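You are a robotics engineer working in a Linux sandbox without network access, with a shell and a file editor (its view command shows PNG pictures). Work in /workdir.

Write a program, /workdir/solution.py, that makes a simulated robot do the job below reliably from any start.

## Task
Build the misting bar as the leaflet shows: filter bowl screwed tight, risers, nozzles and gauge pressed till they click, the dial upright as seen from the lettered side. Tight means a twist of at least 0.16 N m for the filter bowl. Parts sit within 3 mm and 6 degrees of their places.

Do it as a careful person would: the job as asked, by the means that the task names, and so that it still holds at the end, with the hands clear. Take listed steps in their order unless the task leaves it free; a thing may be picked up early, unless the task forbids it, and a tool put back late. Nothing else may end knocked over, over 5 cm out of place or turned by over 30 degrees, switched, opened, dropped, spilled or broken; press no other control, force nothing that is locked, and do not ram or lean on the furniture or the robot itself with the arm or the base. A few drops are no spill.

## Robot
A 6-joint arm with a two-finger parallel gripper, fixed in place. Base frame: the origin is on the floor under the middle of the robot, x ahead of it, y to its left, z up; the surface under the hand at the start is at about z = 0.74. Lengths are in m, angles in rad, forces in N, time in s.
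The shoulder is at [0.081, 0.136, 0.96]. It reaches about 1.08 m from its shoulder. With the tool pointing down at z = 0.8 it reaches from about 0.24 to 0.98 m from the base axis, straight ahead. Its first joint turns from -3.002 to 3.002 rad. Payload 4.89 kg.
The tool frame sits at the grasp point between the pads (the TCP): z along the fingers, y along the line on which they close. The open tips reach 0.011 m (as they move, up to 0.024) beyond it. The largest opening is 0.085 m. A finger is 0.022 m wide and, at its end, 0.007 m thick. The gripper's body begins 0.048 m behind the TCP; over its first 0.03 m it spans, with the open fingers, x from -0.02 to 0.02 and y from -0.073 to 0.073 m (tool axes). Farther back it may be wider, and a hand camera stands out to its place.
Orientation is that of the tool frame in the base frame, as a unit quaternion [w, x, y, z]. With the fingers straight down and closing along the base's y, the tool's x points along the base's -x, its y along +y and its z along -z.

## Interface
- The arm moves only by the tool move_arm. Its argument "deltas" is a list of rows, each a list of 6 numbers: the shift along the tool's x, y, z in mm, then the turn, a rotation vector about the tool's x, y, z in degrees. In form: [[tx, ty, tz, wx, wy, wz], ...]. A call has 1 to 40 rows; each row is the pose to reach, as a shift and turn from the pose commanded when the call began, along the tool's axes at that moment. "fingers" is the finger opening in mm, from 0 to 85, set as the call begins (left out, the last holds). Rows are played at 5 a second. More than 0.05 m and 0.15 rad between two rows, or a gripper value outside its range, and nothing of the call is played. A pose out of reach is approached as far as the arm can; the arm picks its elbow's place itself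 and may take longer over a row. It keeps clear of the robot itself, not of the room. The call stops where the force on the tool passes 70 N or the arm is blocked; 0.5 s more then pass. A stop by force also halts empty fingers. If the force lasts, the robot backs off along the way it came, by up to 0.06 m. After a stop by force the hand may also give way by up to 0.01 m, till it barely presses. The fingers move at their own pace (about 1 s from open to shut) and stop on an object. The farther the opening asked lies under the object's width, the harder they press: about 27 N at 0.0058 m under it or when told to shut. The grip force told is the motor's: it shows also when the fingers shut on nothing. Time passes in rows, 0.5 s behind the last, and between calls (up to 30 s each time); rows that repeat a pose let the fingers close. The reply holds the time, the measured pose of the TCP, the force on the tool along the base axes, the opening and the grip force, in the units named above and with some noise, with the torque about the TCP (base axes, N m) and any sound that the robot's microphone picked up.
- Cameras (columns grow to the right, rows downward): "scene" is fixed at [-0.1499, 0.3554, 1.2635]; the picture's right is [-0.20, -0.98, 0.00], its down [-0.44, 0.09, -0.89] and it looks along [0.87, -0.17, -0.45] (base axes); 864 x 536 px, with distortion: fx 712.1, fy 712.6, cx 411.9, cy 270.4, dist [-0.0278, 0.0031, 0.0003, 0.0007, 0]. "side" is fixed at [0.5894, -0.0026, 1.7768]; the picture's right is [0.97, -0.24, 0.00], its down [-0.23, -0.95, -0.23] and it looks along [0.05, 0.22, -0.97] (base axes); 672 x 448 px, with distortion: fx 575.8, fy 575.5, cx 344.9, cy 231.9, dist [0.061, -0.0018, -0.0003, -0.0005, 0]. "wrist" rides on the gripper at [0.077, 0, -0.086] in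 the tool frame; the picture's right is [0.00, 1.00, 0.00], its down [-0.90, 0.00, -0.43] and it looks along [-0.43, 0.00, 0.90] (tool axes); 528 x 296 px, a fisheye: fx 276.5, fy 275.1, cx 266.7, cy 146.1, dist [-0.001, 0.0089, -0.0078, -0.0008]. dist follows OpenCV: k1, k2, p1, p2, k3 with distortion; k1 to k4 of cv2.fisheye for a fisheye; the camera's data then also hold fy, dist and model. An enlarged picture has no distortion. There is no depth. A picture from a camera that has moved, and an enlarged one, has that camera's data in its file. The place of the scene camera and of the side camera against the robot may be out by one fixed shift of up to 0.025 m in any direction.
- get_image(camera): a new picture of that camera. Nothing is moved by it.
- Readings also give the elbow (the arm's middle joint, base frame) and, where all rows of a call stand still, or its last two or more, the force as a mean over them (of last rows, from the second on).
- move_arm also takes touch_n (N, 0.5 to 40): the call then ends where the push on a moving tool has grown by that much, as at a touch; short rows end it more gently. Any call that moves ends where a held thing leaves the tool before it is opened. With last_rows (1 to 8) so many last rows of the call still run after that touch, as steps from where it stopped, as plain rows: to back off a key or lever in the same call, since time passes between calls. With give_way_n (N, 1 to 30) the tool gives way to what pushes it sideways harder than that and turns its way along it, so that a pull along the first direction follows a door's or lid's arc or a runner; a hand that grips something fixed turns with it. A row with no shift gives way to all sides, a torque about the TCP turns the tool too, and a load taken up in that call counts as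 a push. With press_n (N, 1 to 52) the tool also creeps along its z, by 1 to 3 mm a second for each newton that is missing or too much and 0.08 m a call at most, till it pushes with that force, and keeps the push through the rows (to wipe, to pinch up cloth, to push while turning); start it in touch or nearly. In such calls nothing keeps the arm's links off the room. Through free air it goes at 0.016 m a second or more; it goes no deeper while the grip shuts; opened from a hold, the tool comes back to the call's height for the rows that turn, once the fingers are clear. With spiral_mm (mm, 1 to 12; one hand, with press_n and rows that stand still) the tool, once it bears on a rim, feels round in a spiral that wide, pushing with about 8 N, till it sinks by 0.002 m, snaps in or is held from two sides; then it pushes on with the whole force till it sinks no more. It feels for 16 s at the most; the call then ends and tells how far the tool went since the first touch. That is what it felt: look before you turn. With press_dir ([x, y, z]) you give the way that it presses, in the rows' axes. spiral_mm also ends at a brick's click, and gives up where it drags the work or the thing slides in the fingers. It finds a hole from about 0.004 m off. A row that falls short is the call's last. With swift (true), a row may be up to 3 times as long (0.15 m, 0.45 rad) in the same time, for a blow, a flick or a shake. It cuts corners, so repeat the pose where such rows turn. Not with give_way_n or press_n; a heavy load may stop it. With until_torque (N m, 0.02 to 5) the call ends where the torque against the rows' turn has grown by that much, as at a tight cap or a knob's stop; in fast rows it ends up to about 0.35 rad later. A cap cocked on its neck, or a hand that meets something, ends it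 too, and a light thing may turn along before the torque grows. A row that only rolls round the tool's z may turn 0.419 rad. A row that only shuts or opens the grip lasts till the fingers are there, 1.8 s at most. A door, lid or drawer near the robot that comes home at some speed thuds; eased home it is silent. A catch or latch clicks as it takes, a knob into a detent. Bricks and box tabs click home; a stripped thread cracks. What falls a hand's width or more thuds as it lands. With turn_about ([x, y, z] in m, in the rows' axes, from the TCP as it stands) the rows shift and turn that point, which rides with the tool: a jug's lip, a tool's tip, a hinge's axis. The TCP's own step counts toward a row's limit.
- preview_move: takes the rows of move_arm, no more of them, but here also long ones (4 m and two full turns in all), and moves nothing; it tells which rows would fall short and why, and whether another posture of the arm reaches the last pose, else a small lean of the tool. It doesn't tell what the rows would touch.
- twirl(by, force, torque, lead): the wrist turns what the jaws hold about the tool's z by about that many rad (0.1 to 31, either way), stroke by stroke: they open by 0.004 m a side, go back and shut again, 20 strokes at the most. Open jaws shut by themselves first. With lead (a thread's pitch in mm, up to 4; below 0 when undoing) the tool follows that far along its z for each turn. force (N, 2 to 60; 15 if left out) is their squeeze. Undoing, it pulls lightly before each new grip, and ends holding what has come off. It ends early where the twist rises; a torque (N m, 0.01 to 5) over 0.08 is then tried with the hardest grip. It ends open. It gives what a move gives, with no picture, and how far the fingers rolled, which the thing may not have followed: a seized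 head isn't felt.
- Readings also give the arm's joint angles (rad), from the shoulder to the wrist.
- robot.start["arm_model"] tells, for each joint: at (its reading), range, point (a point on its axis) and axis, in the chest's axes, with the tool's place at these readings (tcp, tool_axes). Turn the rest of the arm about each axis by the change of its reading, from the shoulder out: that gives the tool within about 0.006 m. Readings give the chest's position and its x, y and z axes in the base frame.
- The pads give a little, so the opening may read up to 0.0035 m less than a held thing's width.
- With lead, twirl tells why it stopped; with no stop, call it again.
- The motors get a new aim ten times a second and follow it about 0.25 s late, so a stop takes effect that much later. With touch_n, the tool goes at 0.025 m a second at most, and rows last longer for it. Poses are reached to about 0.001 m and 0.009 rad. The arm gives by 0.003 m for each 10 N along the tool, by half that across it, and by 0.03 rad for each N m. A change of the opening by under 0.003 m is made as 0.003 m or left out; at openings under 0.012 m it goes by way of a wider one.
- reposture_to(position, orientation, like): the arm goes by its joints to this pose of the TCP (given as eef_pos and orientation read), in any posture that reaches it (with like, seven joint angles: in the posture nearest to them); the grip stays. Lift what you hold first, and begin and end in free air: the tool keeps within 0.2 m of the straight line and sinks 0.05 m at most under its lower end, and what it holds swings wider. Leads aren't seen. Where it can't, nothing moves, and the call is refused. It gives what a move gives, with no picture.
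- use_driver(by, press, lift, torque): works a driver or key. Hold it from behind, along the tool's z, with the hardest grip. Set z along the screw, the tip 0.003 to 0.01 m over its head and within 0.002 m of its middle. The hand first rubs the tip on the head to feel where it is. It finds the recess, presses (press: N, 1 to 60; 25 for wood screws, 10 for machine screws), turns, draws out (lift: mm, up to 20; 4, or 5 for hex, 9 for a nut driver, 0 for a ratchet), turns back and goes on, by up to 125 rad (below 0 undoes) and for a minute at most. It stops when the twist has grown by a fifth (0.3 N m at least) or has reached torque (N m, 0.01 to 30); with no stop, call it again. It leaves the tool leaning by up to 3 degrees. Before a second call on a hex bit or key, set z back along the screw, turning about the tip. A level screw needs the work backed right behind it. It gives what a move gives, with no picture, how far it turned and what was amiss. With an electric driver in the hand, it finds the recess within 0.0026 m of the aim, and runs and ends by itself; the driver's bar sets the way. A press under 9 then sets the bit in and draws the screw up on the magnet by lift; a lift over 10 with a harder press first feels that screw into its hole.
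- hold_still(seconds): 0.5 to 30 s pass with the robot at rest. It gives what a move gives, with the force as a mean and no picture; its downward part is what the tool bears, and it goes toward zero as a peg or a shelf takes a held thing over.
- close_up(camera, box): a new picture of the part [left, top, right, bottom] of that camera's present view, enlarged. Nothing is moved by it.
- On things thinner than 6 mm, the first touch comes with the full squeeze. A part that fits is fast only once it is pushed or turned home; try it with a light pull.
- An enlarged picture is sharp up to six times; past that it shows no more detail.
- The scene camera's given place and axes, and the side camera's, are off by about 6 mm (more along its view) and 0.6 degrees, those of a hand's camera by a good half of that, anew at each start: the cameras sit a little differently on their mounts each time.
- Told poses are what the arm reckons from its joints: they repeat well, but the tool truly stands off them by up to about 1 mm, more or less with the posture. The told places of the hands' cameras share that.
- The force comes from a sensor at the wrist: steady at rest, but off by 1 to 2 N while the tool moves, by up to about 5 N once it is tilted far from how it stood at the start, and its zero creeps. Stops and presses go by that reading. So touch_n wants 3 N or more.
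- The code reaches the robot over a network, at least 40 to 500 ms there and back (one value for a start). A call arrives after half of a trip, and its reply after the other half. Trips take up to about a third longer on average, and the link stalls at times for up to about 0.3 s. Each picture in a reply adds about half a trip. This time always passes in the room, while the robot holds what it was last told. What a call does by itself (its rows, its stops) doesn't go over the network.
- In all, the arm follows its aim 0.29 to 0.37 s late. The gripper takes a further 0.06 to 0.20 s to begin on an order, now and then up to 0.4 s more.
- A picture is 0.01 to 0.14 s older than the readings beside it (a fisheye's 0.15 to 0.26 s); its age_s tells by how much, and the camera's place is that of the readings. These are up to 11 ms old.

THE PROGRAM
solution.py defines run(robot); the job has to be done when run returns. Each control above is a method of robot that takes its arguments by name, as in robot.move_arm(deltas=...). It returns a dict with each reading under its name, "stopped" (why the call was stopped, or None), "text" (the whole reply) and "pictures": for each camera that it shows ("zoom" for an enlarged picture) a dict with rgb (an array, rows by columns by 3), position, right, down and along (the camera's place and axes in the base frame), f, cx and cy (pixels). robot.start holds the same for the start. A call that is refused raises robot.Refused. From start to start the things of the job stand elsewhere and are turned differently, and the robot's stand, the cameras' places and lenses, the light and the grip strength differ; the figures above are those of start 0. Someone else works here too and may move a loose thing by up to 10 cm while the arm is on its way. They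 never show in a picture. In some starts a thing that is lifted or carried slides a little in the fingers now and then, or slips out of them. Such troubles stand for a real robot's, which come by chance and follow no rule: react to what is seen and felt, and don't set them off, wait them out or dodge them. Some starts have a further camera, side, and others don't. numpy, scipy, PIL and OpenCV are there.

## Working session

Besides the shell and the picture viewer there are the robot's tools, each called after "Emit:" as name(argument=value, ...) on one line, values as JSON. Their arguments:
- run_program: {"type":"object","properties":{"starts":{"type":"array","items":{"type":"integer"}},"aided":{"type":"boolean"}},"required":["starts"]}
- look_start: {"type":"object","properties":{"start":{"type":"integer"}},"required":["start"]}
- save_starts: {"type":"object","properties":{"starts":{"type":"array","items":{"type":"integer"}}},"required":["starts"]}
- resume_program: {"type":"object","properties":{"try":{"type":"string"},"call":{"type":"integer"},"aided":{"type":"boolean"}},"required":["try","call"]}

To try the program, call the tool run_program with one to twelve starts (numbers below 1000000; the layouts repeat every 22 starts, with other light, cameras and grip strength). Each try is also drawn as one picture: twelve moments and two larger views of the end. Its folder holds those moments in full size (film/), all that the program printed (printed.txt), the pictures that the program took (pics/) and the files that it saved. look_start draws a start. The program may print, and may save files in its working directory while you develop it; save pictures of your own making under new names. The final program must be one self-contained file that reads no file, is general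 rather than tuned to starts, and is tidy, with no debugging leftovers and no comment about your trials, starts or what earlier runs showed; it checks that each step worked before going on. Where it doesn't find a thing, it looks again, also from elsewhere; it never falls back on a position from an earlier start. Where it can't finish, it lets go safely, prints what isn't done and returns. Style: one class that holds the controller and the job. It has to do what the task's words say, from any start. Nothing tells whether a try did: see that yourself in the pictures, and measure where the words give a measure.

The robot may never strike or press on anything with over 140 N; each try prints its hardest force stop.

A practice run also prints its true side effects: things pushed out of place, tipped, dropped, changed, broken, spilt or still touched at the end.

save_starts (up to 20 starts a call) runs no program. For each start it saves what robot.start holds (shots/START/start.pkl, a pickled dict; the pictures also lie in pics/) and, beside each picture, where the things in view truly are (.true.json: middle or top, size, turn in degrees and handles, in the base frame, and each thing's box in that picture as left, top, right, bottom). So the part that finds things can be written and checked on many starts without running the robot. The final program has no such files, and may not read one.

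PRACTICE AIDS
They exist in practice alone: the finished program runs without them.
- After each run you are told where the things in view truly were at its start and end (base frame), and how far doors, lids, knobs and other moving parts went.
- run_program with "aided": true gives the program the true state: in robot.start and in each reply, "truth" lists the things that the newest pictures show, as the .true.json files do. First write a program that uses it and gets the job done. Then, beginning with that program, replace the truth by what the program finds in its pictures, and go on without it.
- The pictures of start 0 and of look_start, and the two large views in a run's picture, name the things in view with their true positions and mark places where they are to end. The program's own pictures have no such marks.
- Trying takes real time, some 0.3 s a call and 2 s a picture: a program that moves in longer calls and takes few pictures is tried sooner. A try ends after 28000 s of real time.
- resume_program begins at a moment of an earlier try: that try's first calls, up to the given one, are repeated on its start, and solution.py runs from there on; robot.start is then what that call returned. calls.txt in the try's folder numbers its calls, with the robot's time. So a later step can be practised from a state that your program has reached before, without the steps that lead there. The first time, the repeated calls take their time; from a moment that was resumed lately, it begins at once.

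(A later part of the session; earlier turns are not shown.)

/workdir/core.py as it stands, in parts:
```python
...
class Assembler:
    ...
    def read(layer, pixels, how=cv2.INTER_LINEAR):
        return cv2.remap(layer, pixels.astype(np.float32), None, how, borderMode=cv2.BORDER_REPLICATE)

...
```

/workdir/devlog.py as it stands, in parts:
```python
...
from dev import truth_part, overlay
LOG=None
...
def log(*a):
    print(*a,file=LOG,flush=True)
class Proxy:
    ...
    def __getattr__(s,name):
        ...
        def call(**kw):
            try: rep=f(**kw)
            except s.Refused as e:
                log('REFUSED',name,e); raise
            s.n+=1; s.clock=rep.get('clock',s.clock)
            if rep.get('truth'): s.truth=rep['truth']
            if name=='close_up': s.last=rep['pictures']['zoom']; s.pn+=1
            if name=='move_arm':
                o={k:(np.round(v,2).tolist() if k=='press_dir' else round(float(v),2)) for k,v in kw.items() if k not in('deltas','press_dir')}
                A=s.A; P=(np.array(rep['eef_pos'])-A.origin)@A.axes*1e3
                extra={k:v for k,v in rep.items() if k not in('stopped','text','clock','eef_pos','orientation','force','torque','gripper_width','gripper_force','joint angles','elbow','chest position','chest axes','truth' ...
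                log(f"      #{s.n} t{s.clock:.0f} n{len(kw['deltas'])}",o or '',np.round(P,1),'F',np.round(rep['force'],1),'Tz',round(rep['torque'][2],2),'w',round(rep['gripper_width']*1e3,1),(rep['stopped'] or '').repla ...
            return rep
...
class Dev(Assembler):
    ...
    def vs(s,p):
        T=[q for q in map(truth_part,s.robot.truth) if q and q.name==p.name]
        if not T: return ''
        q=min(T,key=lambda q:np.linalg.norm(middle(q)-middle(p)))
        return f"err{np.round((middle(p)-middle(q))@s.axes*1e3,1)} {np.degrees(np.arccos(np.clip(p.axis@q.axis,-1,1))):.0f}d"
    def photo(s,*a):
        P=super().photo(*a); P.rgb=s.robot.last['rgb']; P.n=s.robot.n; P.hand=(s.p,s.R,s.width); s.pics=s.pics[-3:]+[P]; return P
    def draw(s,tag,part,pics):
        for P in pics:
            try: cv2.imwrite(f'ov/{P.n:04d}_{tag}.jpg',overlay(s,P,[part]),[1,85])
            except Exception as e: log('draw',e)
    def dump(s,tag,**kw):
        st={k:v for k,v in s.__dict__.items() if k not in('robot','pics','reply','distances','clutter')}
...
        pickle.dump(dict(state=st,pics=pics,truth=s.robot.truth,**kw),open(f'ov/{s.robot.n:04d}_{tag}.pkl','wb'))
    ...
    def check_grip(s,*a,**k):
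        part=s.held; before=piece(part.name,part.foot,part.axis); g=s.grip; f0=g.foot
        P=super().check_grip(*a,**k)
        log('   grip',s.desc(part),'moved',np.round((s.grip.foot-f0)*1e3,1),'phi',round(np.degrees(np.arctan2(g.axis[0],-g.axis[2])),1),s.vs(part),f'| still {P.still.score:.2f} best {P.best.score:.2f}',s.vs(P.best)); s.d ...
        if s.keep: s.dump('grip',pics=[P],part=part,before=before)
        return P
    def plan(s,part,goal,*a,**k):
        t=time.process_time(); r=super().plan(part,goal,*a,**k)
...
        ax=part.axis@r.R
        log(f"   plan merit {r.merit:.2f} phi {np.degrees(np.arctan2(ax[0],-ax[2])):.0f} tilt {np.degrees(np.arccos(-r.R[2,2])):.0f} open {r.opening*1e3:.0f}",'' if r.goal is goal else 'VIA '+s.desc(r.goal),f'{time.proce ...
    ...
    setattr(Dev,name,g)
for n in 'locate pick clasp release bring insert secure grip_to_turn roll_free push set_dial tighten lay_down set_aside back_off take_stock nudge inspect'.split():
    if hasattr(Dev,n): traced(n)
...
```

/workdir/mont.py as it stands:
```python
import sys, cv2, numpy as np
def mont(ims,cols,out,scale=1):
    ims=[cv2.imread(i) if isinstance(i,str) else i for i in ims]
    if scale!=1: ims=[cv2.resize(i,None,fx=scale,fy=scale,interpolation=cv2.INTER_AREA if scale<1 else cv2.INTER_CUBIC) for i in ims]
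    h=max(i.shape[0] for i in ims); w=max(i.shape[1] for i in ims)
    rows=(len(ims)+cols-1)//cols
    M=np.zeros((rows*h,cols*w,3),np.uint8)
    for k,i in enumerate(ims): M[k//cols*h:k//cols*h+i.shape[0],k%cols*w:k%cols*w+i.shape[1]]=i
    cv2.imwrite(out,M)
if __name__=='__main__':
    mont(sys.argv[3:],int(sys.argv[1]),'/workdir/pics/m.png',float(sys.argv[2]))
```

```bash
cd /workdir; python3 - <<'E'
s=open('devlog.py').read()
s=s.replace("LOG=None\n","LOG=None\nnp.set_printoptions(suppress=True,linewidth=200)\n")
s=s.replace("else round(v,1)) for k,v in kw.items() if k!='deltas'}","else round(float(v),2)) for k,v in kw.items() if k not in('deltas','press_dir')}")
s=s.replace("'pictures','mean force')}","'pictures','mean force') and not k.startswith(('joints allow','stopped in'))}")
s=s.replace("rep['stopped'] or '',extra or '')","(rep['stopped'] or '').replace('stopped in row','STOP').replace('the force on the tool changed by as much as was asked','touch').split('; the comm')[0],extra or '')")
s=s.replace('''s.vs(part)); s.draw('grip',part,[P])''','''s.vs(part),f'| still {P.still.score:.2f} best {P.best.score:.2f}',s.vs(P.best)); s.draw('grip',P.part,[P])''')
s=s.replace('''r=super().plan(part,goal,*a,**k); ax=''','''r=super().plan(part,goal,*a,**k)
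        if r is None: log(f'   plan None {time.process_time()-t:.1f}s'); return r
        ax=''')
s=s.replace("secure stroke push","secure grip_to_turn roll_free push").replace("; st['reply']=None","")
s=s.replace("pics=[Record(**{**P.__dict__,'blurred':{},'tones':P.tones.astype(np.float16)}) for P in kw.pop('pics')]","pics=[Record(**{**P.__dict__,'blurred':{},'tones':None,'classes':None,'near':None}) for P in kw.pop('pics')]")
s=s.replace("P.n=s.robot.n;","P.n=s.robot.n; P.hand=(s.p,s.R,s.width);")
s=s.replace("if k not in('robot','pics','reply','distances')","if k not in('robot','pics','reply','distances','clutter')")
open('devlog.py','w').write(s)
E
python3 -c "import devlog"
cat > lg.sh <<'E'
#!/bin/bash
# lg.sh rundir : brief log (no moves)
grep -v -E '^      #|^  > |^    [a-z]|^CHECK' /workdir/runs/$1/log.txt | sed 's/  */ /g' | cut -c1-${2:-200}
E
chmod +x lg.sh
```

```text
(no output)
```

Emit:
run_program(starts=[22,1,16,7], aided=true)

```text
start 22: the program ran to its end; ended at 785 s after 328 calls; force stops 0; side effects: none; picture: runs/021_start22/film.png
truly, at the start (base frame, m): nozzle strainer middle [0.87, 0.11, 0.752], turned 108.0 degrees; nozzle strainer middle [0.683, 0.105, 0.752], turned 121.0 degrees; nozzle strainer middle [0.956, 0.25, 0.752], turned 73.0 degrees; nozzle strainer middle [0.803, 0.36, 0.752], turned -39.0 degrees; filter cartridge middle [0.629, 0.128, 0.763], turned 88.0 degrees; blue riser middle [0.536, 0.313, 0.799], turned -45.0 degrees; blue mist nozzle middle [0.398, 0.353, 0.751], turned 58.0 degrees; red riser middle [0.462, 0.386, 0.784], turned -45.0 degrees; red mist nozzle middle [0.667, 0.254, 0.751], turned 3.0 degrees; green riser middle [0.499, 0.349, 0.807], turned -45.0 degrees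; green mist nozzle middle [0.591, 0.447, 0.751], turned 101.0 degrees; yellow riser middle [0.573, 0.276, 0.792], turned -45.0 degrees; yellow mist nozzle middle [0.519, 0.384, 0.751], turned -65.0 degrees; pressure gauge middle [0.733, 0.165, 0.761], turned -177.0 degrees; filter bowl middle [0.835, 0.032, 0.762], turned -43.0 degrees; pumice jug middle [0.364, 0.493, 0.803], turned -135.0 degrees
truly, at the end (base frame, m): nozzle strainer middle [0.87, 0.11, 0.752], turned 108.0 degrees; nozzle strainer middle [0.683, 0.105, 0.752], turned 121.0 degrees; nozzle strainer middle [0.956, 0.25, 0.752], turned 73.0 degrees; nozzle strainer middle [0.803, 0.36, 0.752], turned -39.0 degrees; filter cartridge middle [0.846, 0.186, 0.809], turned 88.0 degrees; blue riser middle [0.536, 0.313, 0.799], turned -45.0 degrees; blue mist nozzle middle [0.398, 0.353, 0.751], turned 58.0 degrees; red riser middle [0.682, 0.351, 0.813], turned -147.0 degrees; red mist nozzle middle [0.663, 0.261, 0.751], turned 92.0 degrees; green riser middle [0.499, 0.349, 0.807], turned -45.0 degrees; green mist nozzle middle [0.591, 0.447, 0.751], turned 101.0 degrees; yellow riser middle [0.782, 0.309, 0.771], turned 128.0 degrees; yellow mist nozzle middle [0.519, 0.384, 0.751], turned -65.0 degrees; pressure gauge middle [0.8, 0.232, 0.799], turned -45.0 degrees; filter bowl middle [0.846, 0.187, 0.809], turned -161.0 degrees; misting manifold middle [0.751, 0.282, 0.77], turned -45.0 degrees
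red riser: the way is blocked
yellow riser: it is not where it was
yellow riser: it is not in its seat
yellow riser: the fingers did not close on it
yellow riser: it is not where it was
yellow riser: it is not where it was
yellow riser: it is not where it was
yellow riser: there is no way to grasp it
yellow riser: there is no way to grasp it
yellow riser: there is no way to grasp it
Traceback (most recent call last):
  File "/workdir/devlog.py", line 94, in run
    try: A.work() if hasattr(A,'work') else A.build()
                                            ~~~~~~~^^
  File "/workdir/core.py", line 1435, in build
    self.install(goal)
    ~~~~~~~~~~~~^^^^^^
  File "/workdir/devlog.py", line 69, in install
    r=super().install(goal); log(f'DONE {goal.name} {s.robot.clock-t:.0f}s'); return r
  File "/workdir/core.py", line 1395, in install
    raise RuntimeError(f"the {name} could not be fitted")
RuntimeError: the yellow riser could not be fitted

calls 328 pics 105 clock 785 real 843 cpu 127

start 1: the program ran to its end; ended at 239 s after 114 calls; force stops 0; side effects: none; picture: runs/021_start1/film.png
truly, at the start (base frame, m): nozzle strainer middle [0.325, 0.75, 0.752], turned 90.0 degrees; nozzle strainer middle [0.394, 0.751, 0.752], turned 36.0 degrees; nozzle strainer middle [0.444, 0.676, 0.759], turned -45.0 degrees; nozzle strainer middle [0.611, 0.616, 0.752], turned -27.0 degrees; filter cartridge middle [0.661, 0.757, 0.763], turned -107.0 degrees; blue riser middle [0.258, 0.7, 0.799], turned 0.0 degrees; blue mist nozzle middle [0.032, 0.853, 0.751], turned -95.0 degrees; red riser middle [0.154, 0.7, 0.784], turned 0.0 degrees; red mist nozzle middle [0.196, 0.882, 0.751], turned 3.0 degrees; green riser middle [0.206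, 0.7, 0.807], turned 0.0 degrees; green mist nozzle middle [0.101, 0.819, 0.751], turned -38.0 degrees; yellow riser middle [0.31, 0.7, 0.792], turned 0.0 degrees; yellow mist nozzle middle [0.173, 0.831, 0.751], turned 88.0 degrees; pressure gauge middle [0.353, 0.638, 0.761], turned 167.0 degrees; filter bowl middle [0.683, 0.833, 0.762], turned 13.0 degrees; air cone middle [-0.246, 0.675, 0.764], turned 0.0 degrees
truly, at the end (base frame, m): nozzle strainer middle [0.325, 0.75, 0.752], turned 90.0 degrees; nozzle strainer middle [0.394, 0.751, 0.752], turned 36.0 degrees; nozzle strainer middle [0.444, 0.676, 0.759], turned -45.0 degrees; nozzle strainer middle [0.611, 0.616, 0.752], turned -27.0 degrees; filter cartridge middle [0.566, 0.83, 0.809], turned -85.0 degrees; blue riser middle [0.258, 0.7, 0.799], turned 0.0 degrees; blue mist nozzle middle [0.032, 0.853, 0.751], turned -95.0 degrees; red riser middle [0.154, 0.7, 0.784], turned 0.0 degrees; red mist nozzle middle [0.196, 0.882, 0.751], turned 3.0 degrees; green riser middle [0.206, 0.7, 0.807], turned 0.0 degrees; green mist nozzle middle [0.101, 0.819, 0.751], turned -38.0 degrees; yellow riser middle [0.31, 0.7, 0.792], turned 0.0 degrees; yellow mist nozzle middle [0.173, 0.831, 0.751], turned 88.0 degrees; pressure gauge middle [0.353, 0.638, 0.761], turned 167.0 degrees; filter bowl middle [0.566, 0.83, 0.813], turned -109.0 degrees; misting manifold middle [0.432, 0.83, 0.77], turned 0.0 degrees
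bowl: it is not home
bowl: it is not home
       ~~~~~~~~~~~~~^^^^^^^^^^^^^
  File "/workdir/core.py", line 917, in study
    if np.all(np.isfinite(q[best])) and self.travel(q[best], OPEN):
                                        ~~~~~~~~~~~^^^^^^^^^^^^^^^
  File "/workdir/core.py", line 364, in travel
    path = self.between([start] + up + middle + down[::-1] + [goal])
  File "/workdir/core.py", line 342, in between
    legs = [np.linspace(a, b, int(np.abs(b - a) @ [1, 1, 1, 0.5, 0.5, 0.5] / 0.012) + 2)
                              ~~~^^^^^^^^^^^^^^^^^^^^^^^^^^^^^^^^^^^^^^^^^^^^^^^^^^
ValueError: cannot convert float NaN to integer

calls 114 pics 35 clock 239 real 267 cpu 29

start 16: the program ran to its end; ended at 1069 s after 501 calls; force stops 0; side effects: none; picture: runs/021_start16/film.png
truly, at the start (base frame, m): nozzle strainer middle [0.253, 0.6, 0.752], turned 44.0 degrees; nozzle strainer middle [0.619, 0.7, 0.752], turned -111.0 degrees; nozzle strainer middle [0.39, 0.493, 0.752], turned 78.0 degrees; nozzle strainer middle [0.514, 0.477, 0.752], turned -97.0 degrees; filter cartridge middle [0.603, 0.771, 0.763], turned -135.0 degrees; blue riser middle [0.208, 0.55, 0.799], turned 0.0 degrees; blue mist nozzle middle [0.438, 0.588, 0.751], turned 145.0 degrees; red riser middle [0.104, 0.55, 0.784], turned 0.0 degrees; red mist nozzle middle [0.028, 0.744, 0.751], turned 162.0 degrees; green riser middle [0.156, 0.55, 0.807], turned 0.0 degrees; green mist nozzle middle [0.155, 0.622, 0.751], turned -144.0 degrees; yellow riser middle [0.26, 0.55, 0.792], turned 0.0 degrees; yellow mist nozzle middle [0.248, 0.507, 0.751], turned -57.0 degrees; pressure gauge middle [0.036, 0.661, 0.761], turned 38.0 degrees; filter bowl middle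 [0.631, 0.616, 0.762], turned 69.0 degrees
truly, at the end (base frame, m): nozzle strainer middle [0.229, 0.679, 0.874], turned 101.0 degrees; nozzle strainer middle [0.394, 0.68, 0.859], turned -96.0 degrees; nozzle strainer middle [0.339, 0.679, 0.889], turned 108.0 degrees; nozzle strainer middle [0.284, 0.68, 0.844], turned -67.0 degrees; filter cartridge middle [0.517, 0.68, 0.809], turned -135.0 degrees; blue riser middle [0.229, 0.68, 0.828], turned 0.0 degrees; blue mist nozzle middle [0.72, 0.619, 0.751], turned 156.0 degrees; red riser middle [0.284, 0.68, 0.813], turned -15.0 degrees; red mist nozzle middle [0.284, 0.679, 0.852], turned -54.0 degrees; green riser middle [0.339, 0.68, 0.835], turned -15.0 degrees; green mist nozzle middle [0.155, 0.622, 0.751], turned -144.0 degrees; yellow riser middle [0.394, 0.68, 0.82], turned 0.0 degrees; yellow mist nozzle middle [0.394, 0.679, 0.866], turned -87.0 degrees; pressure gauge middle [0.452, 0.68, 0.799], turned -1.0 degrees; filter bowl middle [0.516, 0.679, 0.809], turned -128.0 degrees; misting manifold middle [0.382, 0.68, 0.77], turned 0.0 degrees
strainer: it sits badly in the fingers
strainer: it sits badly in the fingers
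strainer: it sits badly in the fingers
strainer: it sits badly in the fingers
strainer: it sits badly in the fingers
strainer: it sits badly in the fingers
strainer: it sits badly in the fingers
strainer: it sits badly in the fingers
blue nozzle: it does not go in
blue nozzle: it does not go in
blue nozzle: it slipped out of the fingers
blue nozzle: there is no way to grasp it
blue nozzle: there is no way to grasp it
blue nozzle: there is no way to grasp it
blue nozzle: there is no way to grasp it
blue nozzle: there is no way to grasp it
blue nozzle: there is no way to grasp it
Traceback (most recent call last):
  File "/workdir/devlog.py", line 94, in run
    try: A.work() if hasattr(A,'work') else A.build()
                                            ~~~~~~~^^
  File "/workdir/core.py", line 1435, in build
    self.install(goal)
    ~~~~~~~~~~~~^^^^^^
  File "/workdir/devlog.py", line 69, in install
    r=super().install(goal); log(f'DONE {goal.name} {s.robot.clock-t:.0f}s'); return r
  File "/workdir/core.py", line 1395, in install
    raise RuntimeError(f"the {name} could not be fitted")
RuntimeError: the blue nozzle could not be fitted

calls 501 pics 136 clock 1068 real 1215 cpu 115

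start 7: the program ran to its end; ended at 781 s after 409 calls; force stops 0; side effects: none; picture: runs/021_start7/film.png
truly, at the start (base frame, m): nozzle strainer middle [0.054, 0.712, 0.752], turned -97.0 degrees; nozzle strainer middle [0.093, 0.749, 0.752], turned 116.0 degrees; nozzle strainer middle [0.498, 0.695, 0.752], turned 59.0 degrees; nozzle strainer middle [0.379, 0.701, 0.752], turned -76.0 degrees; filter cartridge middle [0.604, 0.643, 0.763], turned 140.0 degrees; blue riser middle [0.158, 0.65, 0.799], turned 0.0 degrees; blue mist nozzle middle [0.043, 0.811, 0.751], turned -130.0 degrees; red riser middle [0.054, 0.65, 0.784], turned 0.0 degrees; red mist nozzle middle [0.268, 0.886, 0.751], turned 27.0 degrees; green riser middle [0.106, 0.65, 0.807], turned 0.0 degrees; green mist nozzle middle [-0.015, 0.935, 0.751], turned 95.0 degrees; yellow riser middle [0.21, 0.65, 0.792], turned 0.0 degrees; yellow mist nozzle middle [0.288, 0.558, 0.751], turned -130.0 degrees; pressure gauge middle [0.134, 0.565, 0.761], turned 51.0 degrees; filter bowl middle [0.376, 0.572, 0.762], turned -117.0 degrees
truly, at the end (base frame, m): nozzle strainer middle [0.289, 0.78, 0.889], turned -112.0 degrees; nozzle strainer middle [0.179, 0.78, 0.874], turned 114.0 degrees; nozzle strainer middle [0.345, 0.78, 0.859], turned 74.0 degrees; nozzle strainer middle [0.234, 0.78, 0.844], turned -61.0 degrees; filter cartridge middle [0.466, 0.78, 0.809], turned 161.0 degrees; blue riser middle [0.179, 0.78, 0.828], turned -2.0 degrees; blue mist nozzle middle [0.179, 0.781, 0.882], turned 101.0 degrees; red riser middle [0.234, 0.78, 0.813], turned -15.0 degrees; red mist nozzle middle [0.234, 0.78, 0.851], turned -43.0 degrees; green riser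 middle [0.289, 0.78, 0.835], turned 0.0 degrees; green mist nozzle middle [0.289, 0.781, 0.896], turned -110.0 degrees; yellow riser middle [0.344, 0.78, 0.82], turned 0.0 degrees; yellow mist nozzle middle [0.344, 0.78, 0.866], turned -85.0 degrees; pressure gauge middle [0.402, 0.78, 0.799], turned 0.0 degrees; filter bowl middle [0.466, 0.78, 0.809], turned -98.0 degrees; misting manifold middle [0.332, 0.78, 0.77], turned 0.0 degrees
blue nozzle: it slipped out of the fingers
green nozzle: it does not go in
calls 409 pics 105 clock 781 real 944 cpu 65
```

```bash
cd /workdir; ./lg.sh 021_start22 220 | head -90
```

```text
SURVEY [0.7511 0.2809 0.7389] [-2.3 0.6 3.2 2.7 8. 3.8] 13 racks 2
INSTALL cartridge foot[134.5 0. 46. ] ax[0. 0. 1.] sc0.00
 plan merit 0.84 phi 15 tilt 15 open 38 0.1s
 study cartridge foot[ 21.7 -194.8 0.7] ax[0. 0. 1.] sc0.70 err[ 0.1 -0.3 -0.3] 0d
 plan merit 0.92 phi 15 tilt 15 open 38 0.2s
 grip cartridge foot[134.9 -0.4 79.6] ax[0. 0. 1.] sc0.70 moved [0. 0. 0.] phi 15.2 err[ 0.7 -0.4 -0.4] 0d | still 0.79 best 0.79 err[ 0. -0.1 0.2] 0d
DONE cartridge 48s
INSTALL bowl foot[134.5 0. 36. ] ax[0. 0. 1.] sc0.00
 plan merit 0.80 phi -90 tilt 1 open 59 VIA bowl foot[ 251.8 -166.1 23.4] ax[-0.72 -0.69 0. ] sc0.00 0.2s
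 study bowl foot[ 202.9 -118.5 21.6] ax[1. 0.04 0. ] sc0.79 err[ 0.6 -0.5 -1.4] 2d
 plan merit 0.82 phi -90 tilt 0 open 59 VIA bowl foot[ 251.8 -166.1 23.4] ax[-0.72 -0.69 0. ] sc0.00 0.2s
 grip bowl foot[ 252. -166.6 48.1] ax[-0.72 -0.69 0.01] sc0.79 moved [0. 0. 0.] phi -90.2 err[ 0. -0.6 -0.8] 81d | still 0.80 best 0.79 err[ 1.9 -0.4 -0. ] 81d
 plan merit 0.50 phi 45 tilt 45 open 59 0.0s
 study bowl foot[ 252.1 -168. 23. ] ax[-0.73 -0.68 -0.04] sc0.64 err[-1.5 -1.7 -0.3] 84d
 plan merit 0.52 phi 45 tilt 47 open 59 0.0s
 grip bowl foot[134.4 -0. 111.6] ax[-0. -0. 1.] sc0.64 moved [0. 0. 0.] phi 45.2 err[ 0.2 -0. 1.6] 1d | still 0.50 best 0.52 err[2.2 3.2 1.1] 8d
 study bowl foot[134.4 0.1 38.1] ax[ 0. -0. 1.] sc0.66 err[ 1.1 -0.7 1.1] 0d
DONE bowl 164s
INSTALL gauge foot[70.5 0. 38. ] ax[0. 0. 1.] sc0.00
 plan merit 0.72 phi -15 tilt 16 open 54 0.1s
 study gauge foot[ 69.6 -95.3 -0.2] ax[-0. -0. 1.] sc0.86 err[ 0.5 -0.6 -1.2] 0d
 plan merit 0.75 phi -15 tilt 15 open 54 0.1s
 grip gauge foot[70. -0.3 71.5] ax[-0. 0. 1.] sc0.86 moved [0. 0. 0.] phi -15.0 err[ 0.8 -0.3 -1.6] 1d | still 0.66 best 0.64 err[ 0.8 0. -0.9] 2d
 dial 57.3
 grip gauge foot[69.9 0.5 48.1] ax[0. 0. 1.] sc0.86 moved [0. 0. 0.] phi -15.0 err[ 0.8 0.6 -0.9] 1d | still 0.75 best 0.72 err[ 2.6 1.1 -1.7] 3d
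 dial 0.0
DONE gauge 38s
INSTALL red riser foot[-97.5 -0. 38. ] ax[0. 0. 1.] sc0.00
 plan merit -0.52 phi -30 tilt 28 open 28 9.3s
 study red riser foot[-277.8 -129.5 9.8] ax[-0. -0. 1.] sc0.95 err[ 0.9 0.5 -0.8] 0d
 plan merit -0.29 phi -30 tilt 30 open 28 0.4s
 ! bring the way is blocked
 ! insert the way is blocked
 grip red riser foot[-98.3 0.8 71.9] ax[ 0. -0. 1.] sc0.95 moved [0. 0. 0.] phi -30.0 err[ 0.3 0. -1.7] 0d | still 0.86 best 0.85 err[ 4. -0.9 -3.3] 3d
DONE red riser 52s
INSTALL yellow riser foot[12.5 -0. 38. ] ax[0. 0. 1.] sc0.00
 plan merit 0.73 phi 30 tilt 30 open 28 0.1s
 study yellow riser foot[-120.5 -131.3 11.9] ax[-0.02 0.01 1. ] sc0.76 err[ 1.1 -1.3 0.8] 2d
 plan merit 0.80 phi 30 tilt 29 open 28 0.1s
 grip yellow riser foot[26.4 0.7 70.3] ax[-0.21 -0.01 0.98] sc0.76 moved [-13. 0. -5.2] phi 41.9 err[ 5.8 -0.5 -2.7] 13d | still 0.18 best 0.87 err[ 5.8 -0.3 -2.7] 13d
 grip yellow riser foot[13. 0.2 72.2] ax[-0. 0. 1.] sc0.76 moved [0. 0. 0.] phi 41.9 err[ 4.6 -1.2 -3.9] 13d | still 0.85 best 0.75 err[ 4.8 -2. -8.1] 8d
 study yellow riser foot[12.5 -0. 38. ] ax[0. 0. 1.] sc0.15 err[41. 60.8 65.9] 99d
 ! secure it is not where it was
 plan merit -0.14 phi -45 tilt 47 open 28 0.1s
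 study yellow riser foot[-58.6 -33.4 19.6] ax[ 0.76 -0.65 -0.05] sc0.85 err[ 1.6 -0.1 3.6] 112d
 plan merit 0.14 phi 60 tilt 36 open 28 0.1s
 study yellow riser foot[-58.2 -34.4 17.1] ax[ 0.73 -0.67 -0.11] sc0.87 err[ 1. -1.8 -1.7] 110d
 plan merit 0.10 phi 105 tilt 17 open 22 VIA yellow riser foot[ 258.3 -159.9 8.1] ax[-0.72 -0.69 0. ] sc0.00 0.3s
 study yellow riser foot[-58.3 -33.9 20.4] ax[ 0.72 -0.67 -0.19] sc0.93 err[ 0.4 -1.2 -1.6] 109d
 plan merit -0.47 phi 105 tilt 15 open 22 VIA yellow riser foot[ 258.3 -159.9 8.1] ax[-0.72 -0.69 0. ] sc0.00 0.2s
 grip yellow riser foot[ 258.1 -160.1 32.9] ax[-0.72 -0.69 0. ] sc0.93 moved [0. 0. 0.] phi 105.0 err[-0.4 -0.4 -1.1] 78d | still 0.85 best 0.86 err[ 0.9 0.3 -1.5] 78d
 plan merit -0.32 phi 60 tilt 30 open 28 1.9s
 study yellow riser foot[ 260.2 -159.7 6.8] ax[-0.72 -0.7 -0. ] sc0.92 err[ 1.2 0.6 -1.5] 90d
 plan merit -0.28 phi 60 tilt 30 open 28 0.1s
 grip yellow riser foot[-31.1 12.5 87. ] ax[ 0.64 -0.19 0.75] sc0.92 moved [35.3 0. 31.9] phi 18.4 err[-18.3 4.7 3.3] 43d | still 0.39 best 0.84 err[-18. 5.9 3.3] 43d
 grip yellow riser foot[12.5 0.6 72.7] ax[ 0. -0.01 1. ] sc0.92 moved [0. 0. 0.] phi 18.4 err[-15.5 -3.9 -10.4] 41d | still 0.77 best 0.81 err[-15.1 -3.2 -15.6] 28d
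 study yellow riser foot[15.6 -0.3 19.6] ax[-0.01 0.01 1. ] sc0.63 err[-15.9 -11.4 6.5] 66d
 ! secure it is not in its seat
 plan merit 0.95 phi -0 tilt 1 open 28 0.2s
 study yellow riser foot[11.2 -3. 21.7] ax[0.05 0.04 1. ] sc0.54 err[-17.8 -12.8 8.6] 69d
 plan merit 0.99 phi -0 tilt 3 open 28 0.2s
 ! clasp the fingers did not close on it
 ! pick the fingers did not close on it
 plan merit 0.99 phi 0 tilt 3 open 28 0.2s
 study yellow riser foot[11.2 -3. 21.7] ax[0.05 0.04 1. ] sc0.54 err[-17.8 -12.8 8.6] 69d
 ! pick it is not where it was
 plan merit -0.40 phi 75 tilt 13 open 28 VIA yellow riser foot[ 258.3 -159.9 8.1] ax[-0.72 -0.69 0. ] sc0.00 0.6s
 study yellow riser foot[70.4 30.6 51.6] ax[-0.89 -0.45 0.03] sc0.50 err[ 2. 0.3 -2. ] 31d
 ! pick it is not where it was
 plan None 9.4s
 study yellow riser foot[69.6 29.3 52.6] ax[-0.89 -0.44 0.08] sc0.59 err[ 1.2 -0.6 0.8] 29d
 plan merit -0.21 phi 75 tilt 11 open 28 0.4s
 grip yellow riser foot[ 3.6 43. 82.8] ax[ 0.13 -0.65 0.75] sc0.59 moved [21.6 0. 40.3] phi 34.0 err[-2.9 15.1 -0.7] 60d | still 0.18 best 0.84 err[-0.9 15.5 -0.7] 60d
 grip yellow riser foot[12.6 0. 71.5] ax[-0. 0. 1.] sc0.59 moved [0. 0. 0.] phi 34.0 err[ -7.1 8.5 -11.5] 22d | still 0.76 best 0.79 err[-5.9 12.1 -6.6] 22d
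 study yellow riser foot[12.5 -0. 38. ] ax[0. 0. 1.] sc0.77 err[ 10.6 -41.7 47.9] 128d
 ! secure it is not where it was
 plan None 2.7s
 study yellow riser foot[-3.4 75.9 14.9] ax[ 0.25 -0.97 0.08] sc0.75 err[ 5. -6.4 -13.7] 110d
 plan None 9.2s
 ! roll_free there is no way to grasp it
 ! pick there is no way to grasp it
 plan None 9.2s
 study yellow riser foot[-2.9 77.3 11.1] ax[ 0.22 -0.96 0.2 ] sc0.77 err[ 4.3 -4.6 -12.6] 113d
 plan None 10.5s
 ! roll_free there is no way to grasp it
 ! pick there is no way to grasp it
 plan None 9.7s
 study yellow riser foot[-2.4 77. 13.2] ax[ 0.2 -0.97 0.15] sc0.73 err[ 3.8 -5.4 -12.4] 110d
 plan None 10.5s
 ! roll_free there is no way to grasp it
```

```bash
cd /workdir; sed -n '/INSTALL bowl/,$p' runs/021_start1/log.txt | sed 's/  */ /g' | cut -c1-170 | head -110
```

```text
INSTALL bowl foot[134.5 0. 36. ] ax[0. 0. 1.] sc0.00
 > locate
 > pick
 plan merit -0.27 phi 120 tilt 42 open 53 VIA bowl foot[-283.7 -162.3 23.2] ax[-0.13 -0.99 0. ] sc0.00 0.2s
 #52 t106 n25 {'fingers': 85.0} [259.7 -6.3 99.7] F [-1. -0.1 1.7] Tz -0.01 w 85.0 
 #54 t108 n2 {'fingers': 85.0} [269. -43.5 119.6] F [-1.1 -0.1 1.2] Tz -0.05 w 85.0 
 study bowl foot[219.3 -5.9 21.9] ax[0.98 0.22 0. ] sc0.62 err[-1.6 0.5 -0.9] 2d
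 plan merit -0.18 phi 120 tilt 42 open 59 VIA bowl foot[-283.7 -162.3 23.2] ax[-0.13 -0.99 0. ] sc0.00 0.2s
 > clasp
 #56 t110 n2 {'fingers': 58.6} [259.4 -7.7 99.9] F [-0.7 -0.4 1.3] Tz 0.01 w 59.3 
 #57 t113 n12 {'touch_n': 6.0} [259.4 -7.8 40.4] F [-0.9 0.1 1.6] Tz -0.03 w 59.3 
 #58 t116 n1 {'fingers': 0.0} [259.3 -7.9 40.4] F [-1.3 -0.1 1.3] Tz -0.05 w 41.0 
 #59 t118 n5 [259.2 -7.7 100. ] F [-1. -0.7 1.2] Tz -0.01 w 41.0 
 > lay_down
 > bring
 #60 t124 n27 [-289.3 -199.8 71. ] F [-0.6 -1.5 0.5] Tz 0.02 w 41.0 
 grip bowl foot[-284.4 -161.5 49.7] ax[-0.13 -0.99 0. ] sc0.62 moved [0. 0. 0.] phi 120.2 err[-1.2 0.5 -1.1] 85d | still 0.76 best 0.75 err[-2.2 0.8 -2.2] 85d
 #62 t128 n15 {'touch_n': 3.0} [-288.8 -200.5 43. ] F [-0.7 -1.8 3.1] Tz 0.01 w 41.0 
 > release
 #63 t130 n1 {'fingers': 51.0} [-289. -200.5 42.1] F [-0.4 -1.4 0.7] Tz 0.01 w 50.7 
 #64 t132 n4 [-289. -200.3 102.1] F [-0.4 -1.8 0.4] Tz -0.01 w 50.7 
 > locate
 > pick
 plan merit 0.46 phi 45 tilt 45 open 59 0.0s
 #65 t136 n19 {'fingers': 85.0} [-290.7 -213.9 88.6] F [-1.2 0.4 1.3] Tz -0.08 w 84.6 
 #67 t138 n3 {'fingers': 85.0} [-335.3 -208.1 108.7] F [-0.6 0.2 1.3] Tz -0.05 w 84.6 
 study bowl foot[-281.6 -164.4 23.5] ax[-0.15 -0.99 -0.05] sc0.70 err[-2.2 -1.2 -1.1] 86d
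 plan merit 0.48 phi 45 tilt 48 open 59 0.0s
 > clasp
 #69 t140 n3 {'fingers': 58.6} [-289.8 -216.5 87.4] F [-0.8 0.6 1.3] Tz -0.05 w 58.9 
 #70 t144 n13 {'touch_n': 6.0} [-289.8 -216.3 27.8] F [-0.4 0.4 1.5] Tz 0.01 w 58.9 
 #71 t146 n1 {'fingers': 0.0} [-289.8 -216.5 27.8] F [-0.5 0.3 4.4] Tz -0.02 w 40.6 
 #72 t148 n6 [-289.6 -216.5 87.4] F [-0.7 0.4 0.1] Tz -0.07 w 40.6 
 > insert
 > bring
 #73 t155 n27 [133.7 -7.2 164.9] F [-1. 0.5 0.6] Tz -0.05 w 40.6 
 grip bowl foot[134.8 -0. 112.4] ax[-0. -0.01 1. ] sc0.70 moved [0. 0. 0.] phi 45.1 err[-1.3 1.7 1.5] 1d | still 0.55 best 0.58 err[-0.8 4.2 1.5] 7d
 #75 t157 n3 [133.4 -6.9 153. ] F [-0.6 0.3 0.9] Tz -0.02 w 40.6 
 #76 t162 n20 {'touch_n': 5.0} [133.5 -7.1 97.3] F [-0.4 0.6 1.9] Tz -0.02 w 40.6 STOP 20: touch 
 > secure
 > tighten
 > release
 #77 t163 n1 {'fingers': 51.0} [133.4 -7. 97.3] F [-1. 0.6 0.8] Tz -0.07 w 51.1 
 #78 t165 n5 [133.2 -6.3 157.2] F [-0.5 0.5 0.9] Tz -0.03 w 51.1 
 > grip_to_turn
 > clasp
 #79 t172 n29 {'fingers': 61.0} [136.9 -5.5 154.2] F [-0.3 0.9 0.1] Tz 0.03 w 61.2 
 #80 t175 n12 {'touch_n': 6.0} [137.2 -5.8 94.3] F [-0.3 0.9 0.6] Tz 0.04 w 61.2 
 #81 t178 n1 {'fingers': 0.0} [136.7 -6.3 95.2] F [-0.6 1.1 3. ] Tz 0.0 w 40.6 
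 #82 t181 n14 {'until_torque': 0.22} [129.4 -1.8 94.6] F [-0.4 -1.8 3.4] Tz 0.15 w 40.6 STOP 14: the torque grew by the amount asked 
 #83 t183 n1 [129.3 -1.6 94.6] F [-1.6 -2.3 2.8] Tz 0.23 w 40.6 
 #84 t184 n1 [129.3 -1.3 94.6] F [-1.3 -3. 2.1] Tz 0.26 w 40.6 
 #85 t185 n1 {'fingers': 61.0} [129.3 -1.3 94.6] F [-1.7 -2.2 2.4] Tz 0.25 w 61.2 
 #86 t187 n4 [129.4 -1.3 154.9] F [-1.3 -1.8 1.9] Tz 0.18 w 61.2 
 #87 t188 n1 {'fingers': 85.0} [129.4 -1.3 155.1] F [-1.6 -2. 1.7] Tz 0.2 w 85.0 
 #89 t190 n3 {'fingers': 85.0} [132.6 -46.4 175.1] F [-1.8 -1.6 2.9] Tz 0.16 w 85.0 
 study bowl foot[134.4 -0. 40.2] ax[-0. -0. 1.] sc0.66 err[-1.8 1.9 -2.7] 0d
 ! secure it is not home
 > back_off
 #91 t193 n4 [132.3 -46.4 235. ] F [-1.7 -1.5 2.5] Tz 0.16 w 85.0 
 > locate
 > secure
 > tighten
 > grip_to_turn
 > clasp
 #92 t197 n17 {'fingers': 61.0} [136.4 -5.6 154.5] F [-0.6 1.4 0.4] Tz 0.02 w 61.2 
 #93 t200 n13 {'touch_n': 6.0} [136.4 -5.7 94. ] F [-0.3 0.9 0.6] Tz 0.04 w 61.2 
 #94 t202 n1 {'fingers': 0.0} [136.4 -5.7 94.2] F [-0.5 0.4 0.9] Tz 0.0 w 41.0 
 #95 t206 n14 {'until_torque': 0.22} [129.8 -1.4 93.9] F [-0.4 -3.1 2. ] Tz 0.21 w 41.0 STOP 14: the torque grew by the amount asked 
 #96 t207 n1 [129.8 -1.1 93.9] F [-1.3 -3.4 2.4] Tz 0.27 w 41.0 
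 #97 t209 n1 {'fingers': 61.0} [129.8 -1.1 93.9] F [-1.3 -2.4 2.3] Tz 0.27 w 61.6 
 #98 t211 n5 [129.8 -1. 153.8] F [-1.5 -1.7 1.9] Tz 0.2 w 61.6 
 #99 t212 n1 {'fingers': 85.0} [129.8 -1. 153.9] F [-1.1 -1.9 2.1] Tz 0.23 w 85.0 
 #101 t214 n3 {'fingers': 85.0} [129.6 -46.2 173.9] F [-1.2 -1.7 2. ] Tz 0.19 w 85.0 
 study bowl foot[134.5 -0.1 40.3] ax[-0.02 -0. 1. ] sc0.68 err[-2.2 1.7 -1.6] 1d
 ! secure it is not home
 > back_off
 #103 t216 n4 [129.8 -46.4 233.7] F [-2. -2.1 2.6] Tz 0.22 w 85.0 
 > locate
 > secure
 > tighten
 > grip_to_turn
 > clasp
 #104 t221 n17 {'fingers': 61.0} [136.8 -7.7 156.2] F [-0.6 0.8 0.5] Tz 0.0 w 61.2 
 #105 t224 n12 {'touch_n': 6.0} [137. -7.7 96.4] F [-0.4 0.7 0.4] Tz 0.02 w 61.2 
 #106 t226 n1 {'fingers': 0.0} [136.8 -7.8 96.4] F [-0.3 0.1 0.3] Tz 0.02 w 40.6 
 #107 t230 n14 {'until_torque': 0.22} [127.7 -1.3 95.9] F [-0.7 -3.2 2.1] Tz 0.24 w 40.6 STOP 14: the torque grew by the amount asked 
 #108 t231 n1 [127.7 -0.9 95.9] F [-2.2 -2.3 2.6] Tz 0.24 w 40.6 
 #109 t232 n1 [127.7 -0. 95.8] F [-1.7 -2. 2.8] Tz 0.27 w 40.6 
 #110 t234 n1 [127.8 0.3 95.8] F [0.6 0.3 2.5] Tz 0.37 w 40.6 
 #111 t235 n1 {'fingers': 61.0} [127.8 0.4 95.8] F [-1.7 -2.4 2.3] Tz 0.29 w 61.2 
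 #112 t237 n4 [127. -1.2 155.6] F [-1.7 -2.5 2. ] Tz 0.27 w 61.2 
 #113 t239 n1 {'fingers': 85.0} [127. -1.1 155.6] F [-1.8 -2.3 2. ] Tz 0.27 w 85.0 
 study bowl foot[134.5 0. 36. ] ax[0. 0. 1.] sc0.62 err[-1.6 1.9 -4.9] 0d
Traceback (most recent call last):
 File "/workdir/devlog.py", line 94, in run
 try: A.work() if hasattr(A,'work') else A.build()
 ~~~~~~~^^
 File "/workdir/core.py", line 1435, in build
 self.install(goal)
 ~~~~~~~~~~~~^^^^^^
 File "/workdir/devlog.py", line 69, in install
 r=super().install(goal); log(f'DONE {goal.name} {s.robot.clock-t:.0f}s'); return r
 File "/workdir/core.py", line 1390, in install
 return self.secure(part, goal)
 ~~~~~~~~~~~^^^^^^^^^^^^
 File "/workdir/devlog.py", line 78, in g
 try: return f(s,*a,**k)
 ~^^^^^^^^^^
 File "/workdir/core.py", line 1361, in secure
```

```bash
cd /workdir/runs/021_start22; sed -n '/^SURVEY/,/^CHECK/p' log.txt | sed 's/  */ /g'; sed -n '/INSTALL yellow riser/,/not where it was/p' log.txt | sed 's/  */ /g' | cut -c1-170; cd ov; L=$(ls *_grip.jpg | sed -n '7,12p'); echo $L; python3 ../../../mont.py 4 0.6 ../pics/004_zoom.png $(ls ../pics/*_zoom.png | sed -n '12p') $L
```

```text
SURVEY [0.7511 0.2809 0.7389] [-2.3 0.6 3.2 2.7 8. 3.8] 13 racks 2
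 blue riser foot[-173.5 -130.6 11.4] ax[0. 0. 1.] sc0.68
 red riser foot[-278.1 -131.6 10.2] ax[0. 0.03 1. ] sc0.81
 green riser foot[-225.1 -130.7 11.5] ax[0.01 0.01 1. ] sc0.72
 yellow riser foot[-121.7 -131.5 10.6] ax[-0. 0.02 1. ] sc0.89
 blue nozzle foot[-296.2 -214.1 10. ] ax[-0.22 0.98 -0.01] sc0.80
 red nozzle foot[-49.7 -90.3 10. ] ax[0.66 0.75 0.03] sc0.83
 cartridge foot[ 22.6 -194.8 0.9] ax[-0.01 -0.01 1. ] sc0.72
 gauge foot[ 69.9 -95.3 -0.2] ax[-0.01 0.01 1. ] sc0.78
 bowl foot[ 203.4 -118.5 21.8] ax[1. 0.04 0.02] sc0.78
 strainer foot[ 76.9 -172.8 0.4] ax[-0.02 -0. 1. ] sc0.78
 strainer foot[206.3 -37.4 0. ] ax[-0.03 0. 1. ] sc0.77
 strainer foot[168.2 122.3 0.6] ax[-0.03 -0.01 1. ] sc0.76
 strainer foot[-17.9 92.4 0.3] ax[-0.01 -0. 1. ] sc0.66
CHECKPOINT 33
INSTALL yellow riser foot[12.5 -0. 38. ] ax[0. 0. 1.] sc0.00
 > locate
 > pick
 plan merit 0.73 phi 30 tilt 30 open 28 0.1s
 #145 t355 n14 {'fingers': 85.0} [-117. -127.2 149.9] F [-1.2 -1.1 0.6] Tz -0.05 w 85.3 
 #147 t357 n3 {'fingers': 85.0} [-140.7 -88.5 169.9] F [-1.1 -1.6 0.1] Tz -0.09 w 85.3 
 study yellow riser foot[-120.5 -131.3 11.9] ax[-0.02 0.01 1. ] sc0.76 err[ 1.1 -1.3 0.8] 2d
 plan merit 0.80 phi 30 tilt 29 open 28 0.1s
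 > clasp
 #149 t360 n3 {'fingers': 28.0} [-117.7 -127.2 151.5] F [-1. -0.6 0.1] Tz -0.01 w 27.5 
 #150 t364 n13 {'touch_n': 6.0} [-117.2 -126.9 91.7] F [-0.9 -1.3 0.5] Tz -0.05 w 27.5 
 #151 t366 n1 {'fingers': 0.0} [-117.2 -126.8 91.6] F [-0.4 -0.3 0.3] Tz -0.06 w 14.0 
 #152 t368 n6 [-117.2 -127.2 151.4] F [-1.1 -0.9 -0.3] Tz -0.05 w 14.0 
 > insert
 > bring
 #153 t370 n8 [ 18.6 0.2 152. ] F [-0.8 -1.5 -0.3] Tz -0.05 w 13.5 
 grip yellow riser foot[26.4 0.7 70.3] ax[-0.21 -0.01 0.98] sc0.76 moved [-13. 0. -5.2] phi 41.9 err[ 5.8 -0.5 -2.7] 13d | still 0.18 best 0.87 err[ 5.8 -0.3 -2.7] 13d
 #155 t373 n4 [ 22. -1.8 153.7] F [-1.3 -2.4 -1.5] Tz -0.17 w 13.5 
 grip yellow riser foot[13. 0.2 72.2] ax[-0. 0. 1.] sc0.76 moved [0. 0. 0.] phi 41.9 err[ 4.6 -1.2 -3.9] 13d | still 0.85 best 0.75 err[ 4.8 -2. -8.1] 8d
 #157 t375 n3 [ 21.7 -2.1 142. ] F [-1.3 -2.5 -1. ] Tz -0.18 w 13.5 
 #158 t378 n8 {'touch_n': 5.0} [ 21.2 -2.3 118.7] F [-1.6 -1.3 -0.1] Tz -0.18 w 13.5 
 > secure
 #159 t380 n8 {'press_n': 22.0} [ 23.8 -2.6 116.9] F [-1.7 -5.6 20.3] Tz -0.15 w 13.5 
 #160 t383 n8 {'press_n': 28.0} [ 26. -2.8 114. ] F [-0.8 -8.5 26.6] Tz -0.13 w 13.5 
 > release
 #161 t384 n2 [ 26. -3. 114.] F [-0.3 -1.7 7.1] Tz -0.2 w 13.5 
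 #162 t386 n1 {'fingers': 24.0} [ 26.1 -3.1 113.9] F [-1.5 -2.6 -0.9] Tz -0.22 w 24.0 
 #163 t388 n5 [ 25.4 -3.7 171.5] F [-1.1 -2.5 -1.4] Tz -0.18 w 24.0 
 #164 t390 n1 {'fingers': 85.0} [ 25.4 -3.7 171.3] F [-1.3 -2.2 -1.6] Tz -0.2 w 85.3 
 #166 t392 n3 {'fingers': 85.0} [ 15.1 -46.9 190.4] F [-0.9 -2.3 -1.1] Tz -0.15 w 85.3 
 study yellow riser foot[12.5 -0. 38. ] ax[0. 0. 1.] sc0.15 err[41. 60.8 65.9] 99d
 ! secure it is not where it was
0154_grip.jpg 0156_grip.jpg 0194_grip.jpg 0207_grip.jpg 0209_grip.jpg 0291_grip.jpg[ WARN:0@0.011] global loadsave.cpp:275 findDecoder imread_('../pics/004_zoom.png'): can't open/read file: check file path/integrity
Traceback (most recent call last):
  File "/workdir/runs/021_start22/ov/../../../mont.py", line 11, in <module>
    mont(sys.argv[3:],int(sys.argv[1]),'/workdir/pics/m.png',float(sys.argv[2]))
    ~~~~^^^^^^^^^^^^^^^^^^^^^^^^^^^^^^^^^^^^^^^^^^^^^^^^^^^^^^^^^^^^^^^^^^^^^^^^
  File "/workdir/runs/021_start22/ov/../../../mont.py", line 4, in mont
    if scale!=1: ims=[cv2.resize(i,None,fx=scale,fy=scale,interpolation=cv2.INTER_AREA if scale<1 else cv2.INTER_CUBIC) for i in ims]
                      ~~~~~~~~~~^^^^^^^^^^^^^^^^^^^^^^^^^^^^^^^^^^^^^^^^^^^^^^^^^^^^^^^^^^^^^^^^^^^^^^^^^^^^^^^^^^^^^^^
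cv2.error: OpenCV(4.12.0) /io/opencv/modules/imgproc/src/resize.cpp:4208: error: (-215:Assertion failed) !ssize.empty() in function 'resize'
```

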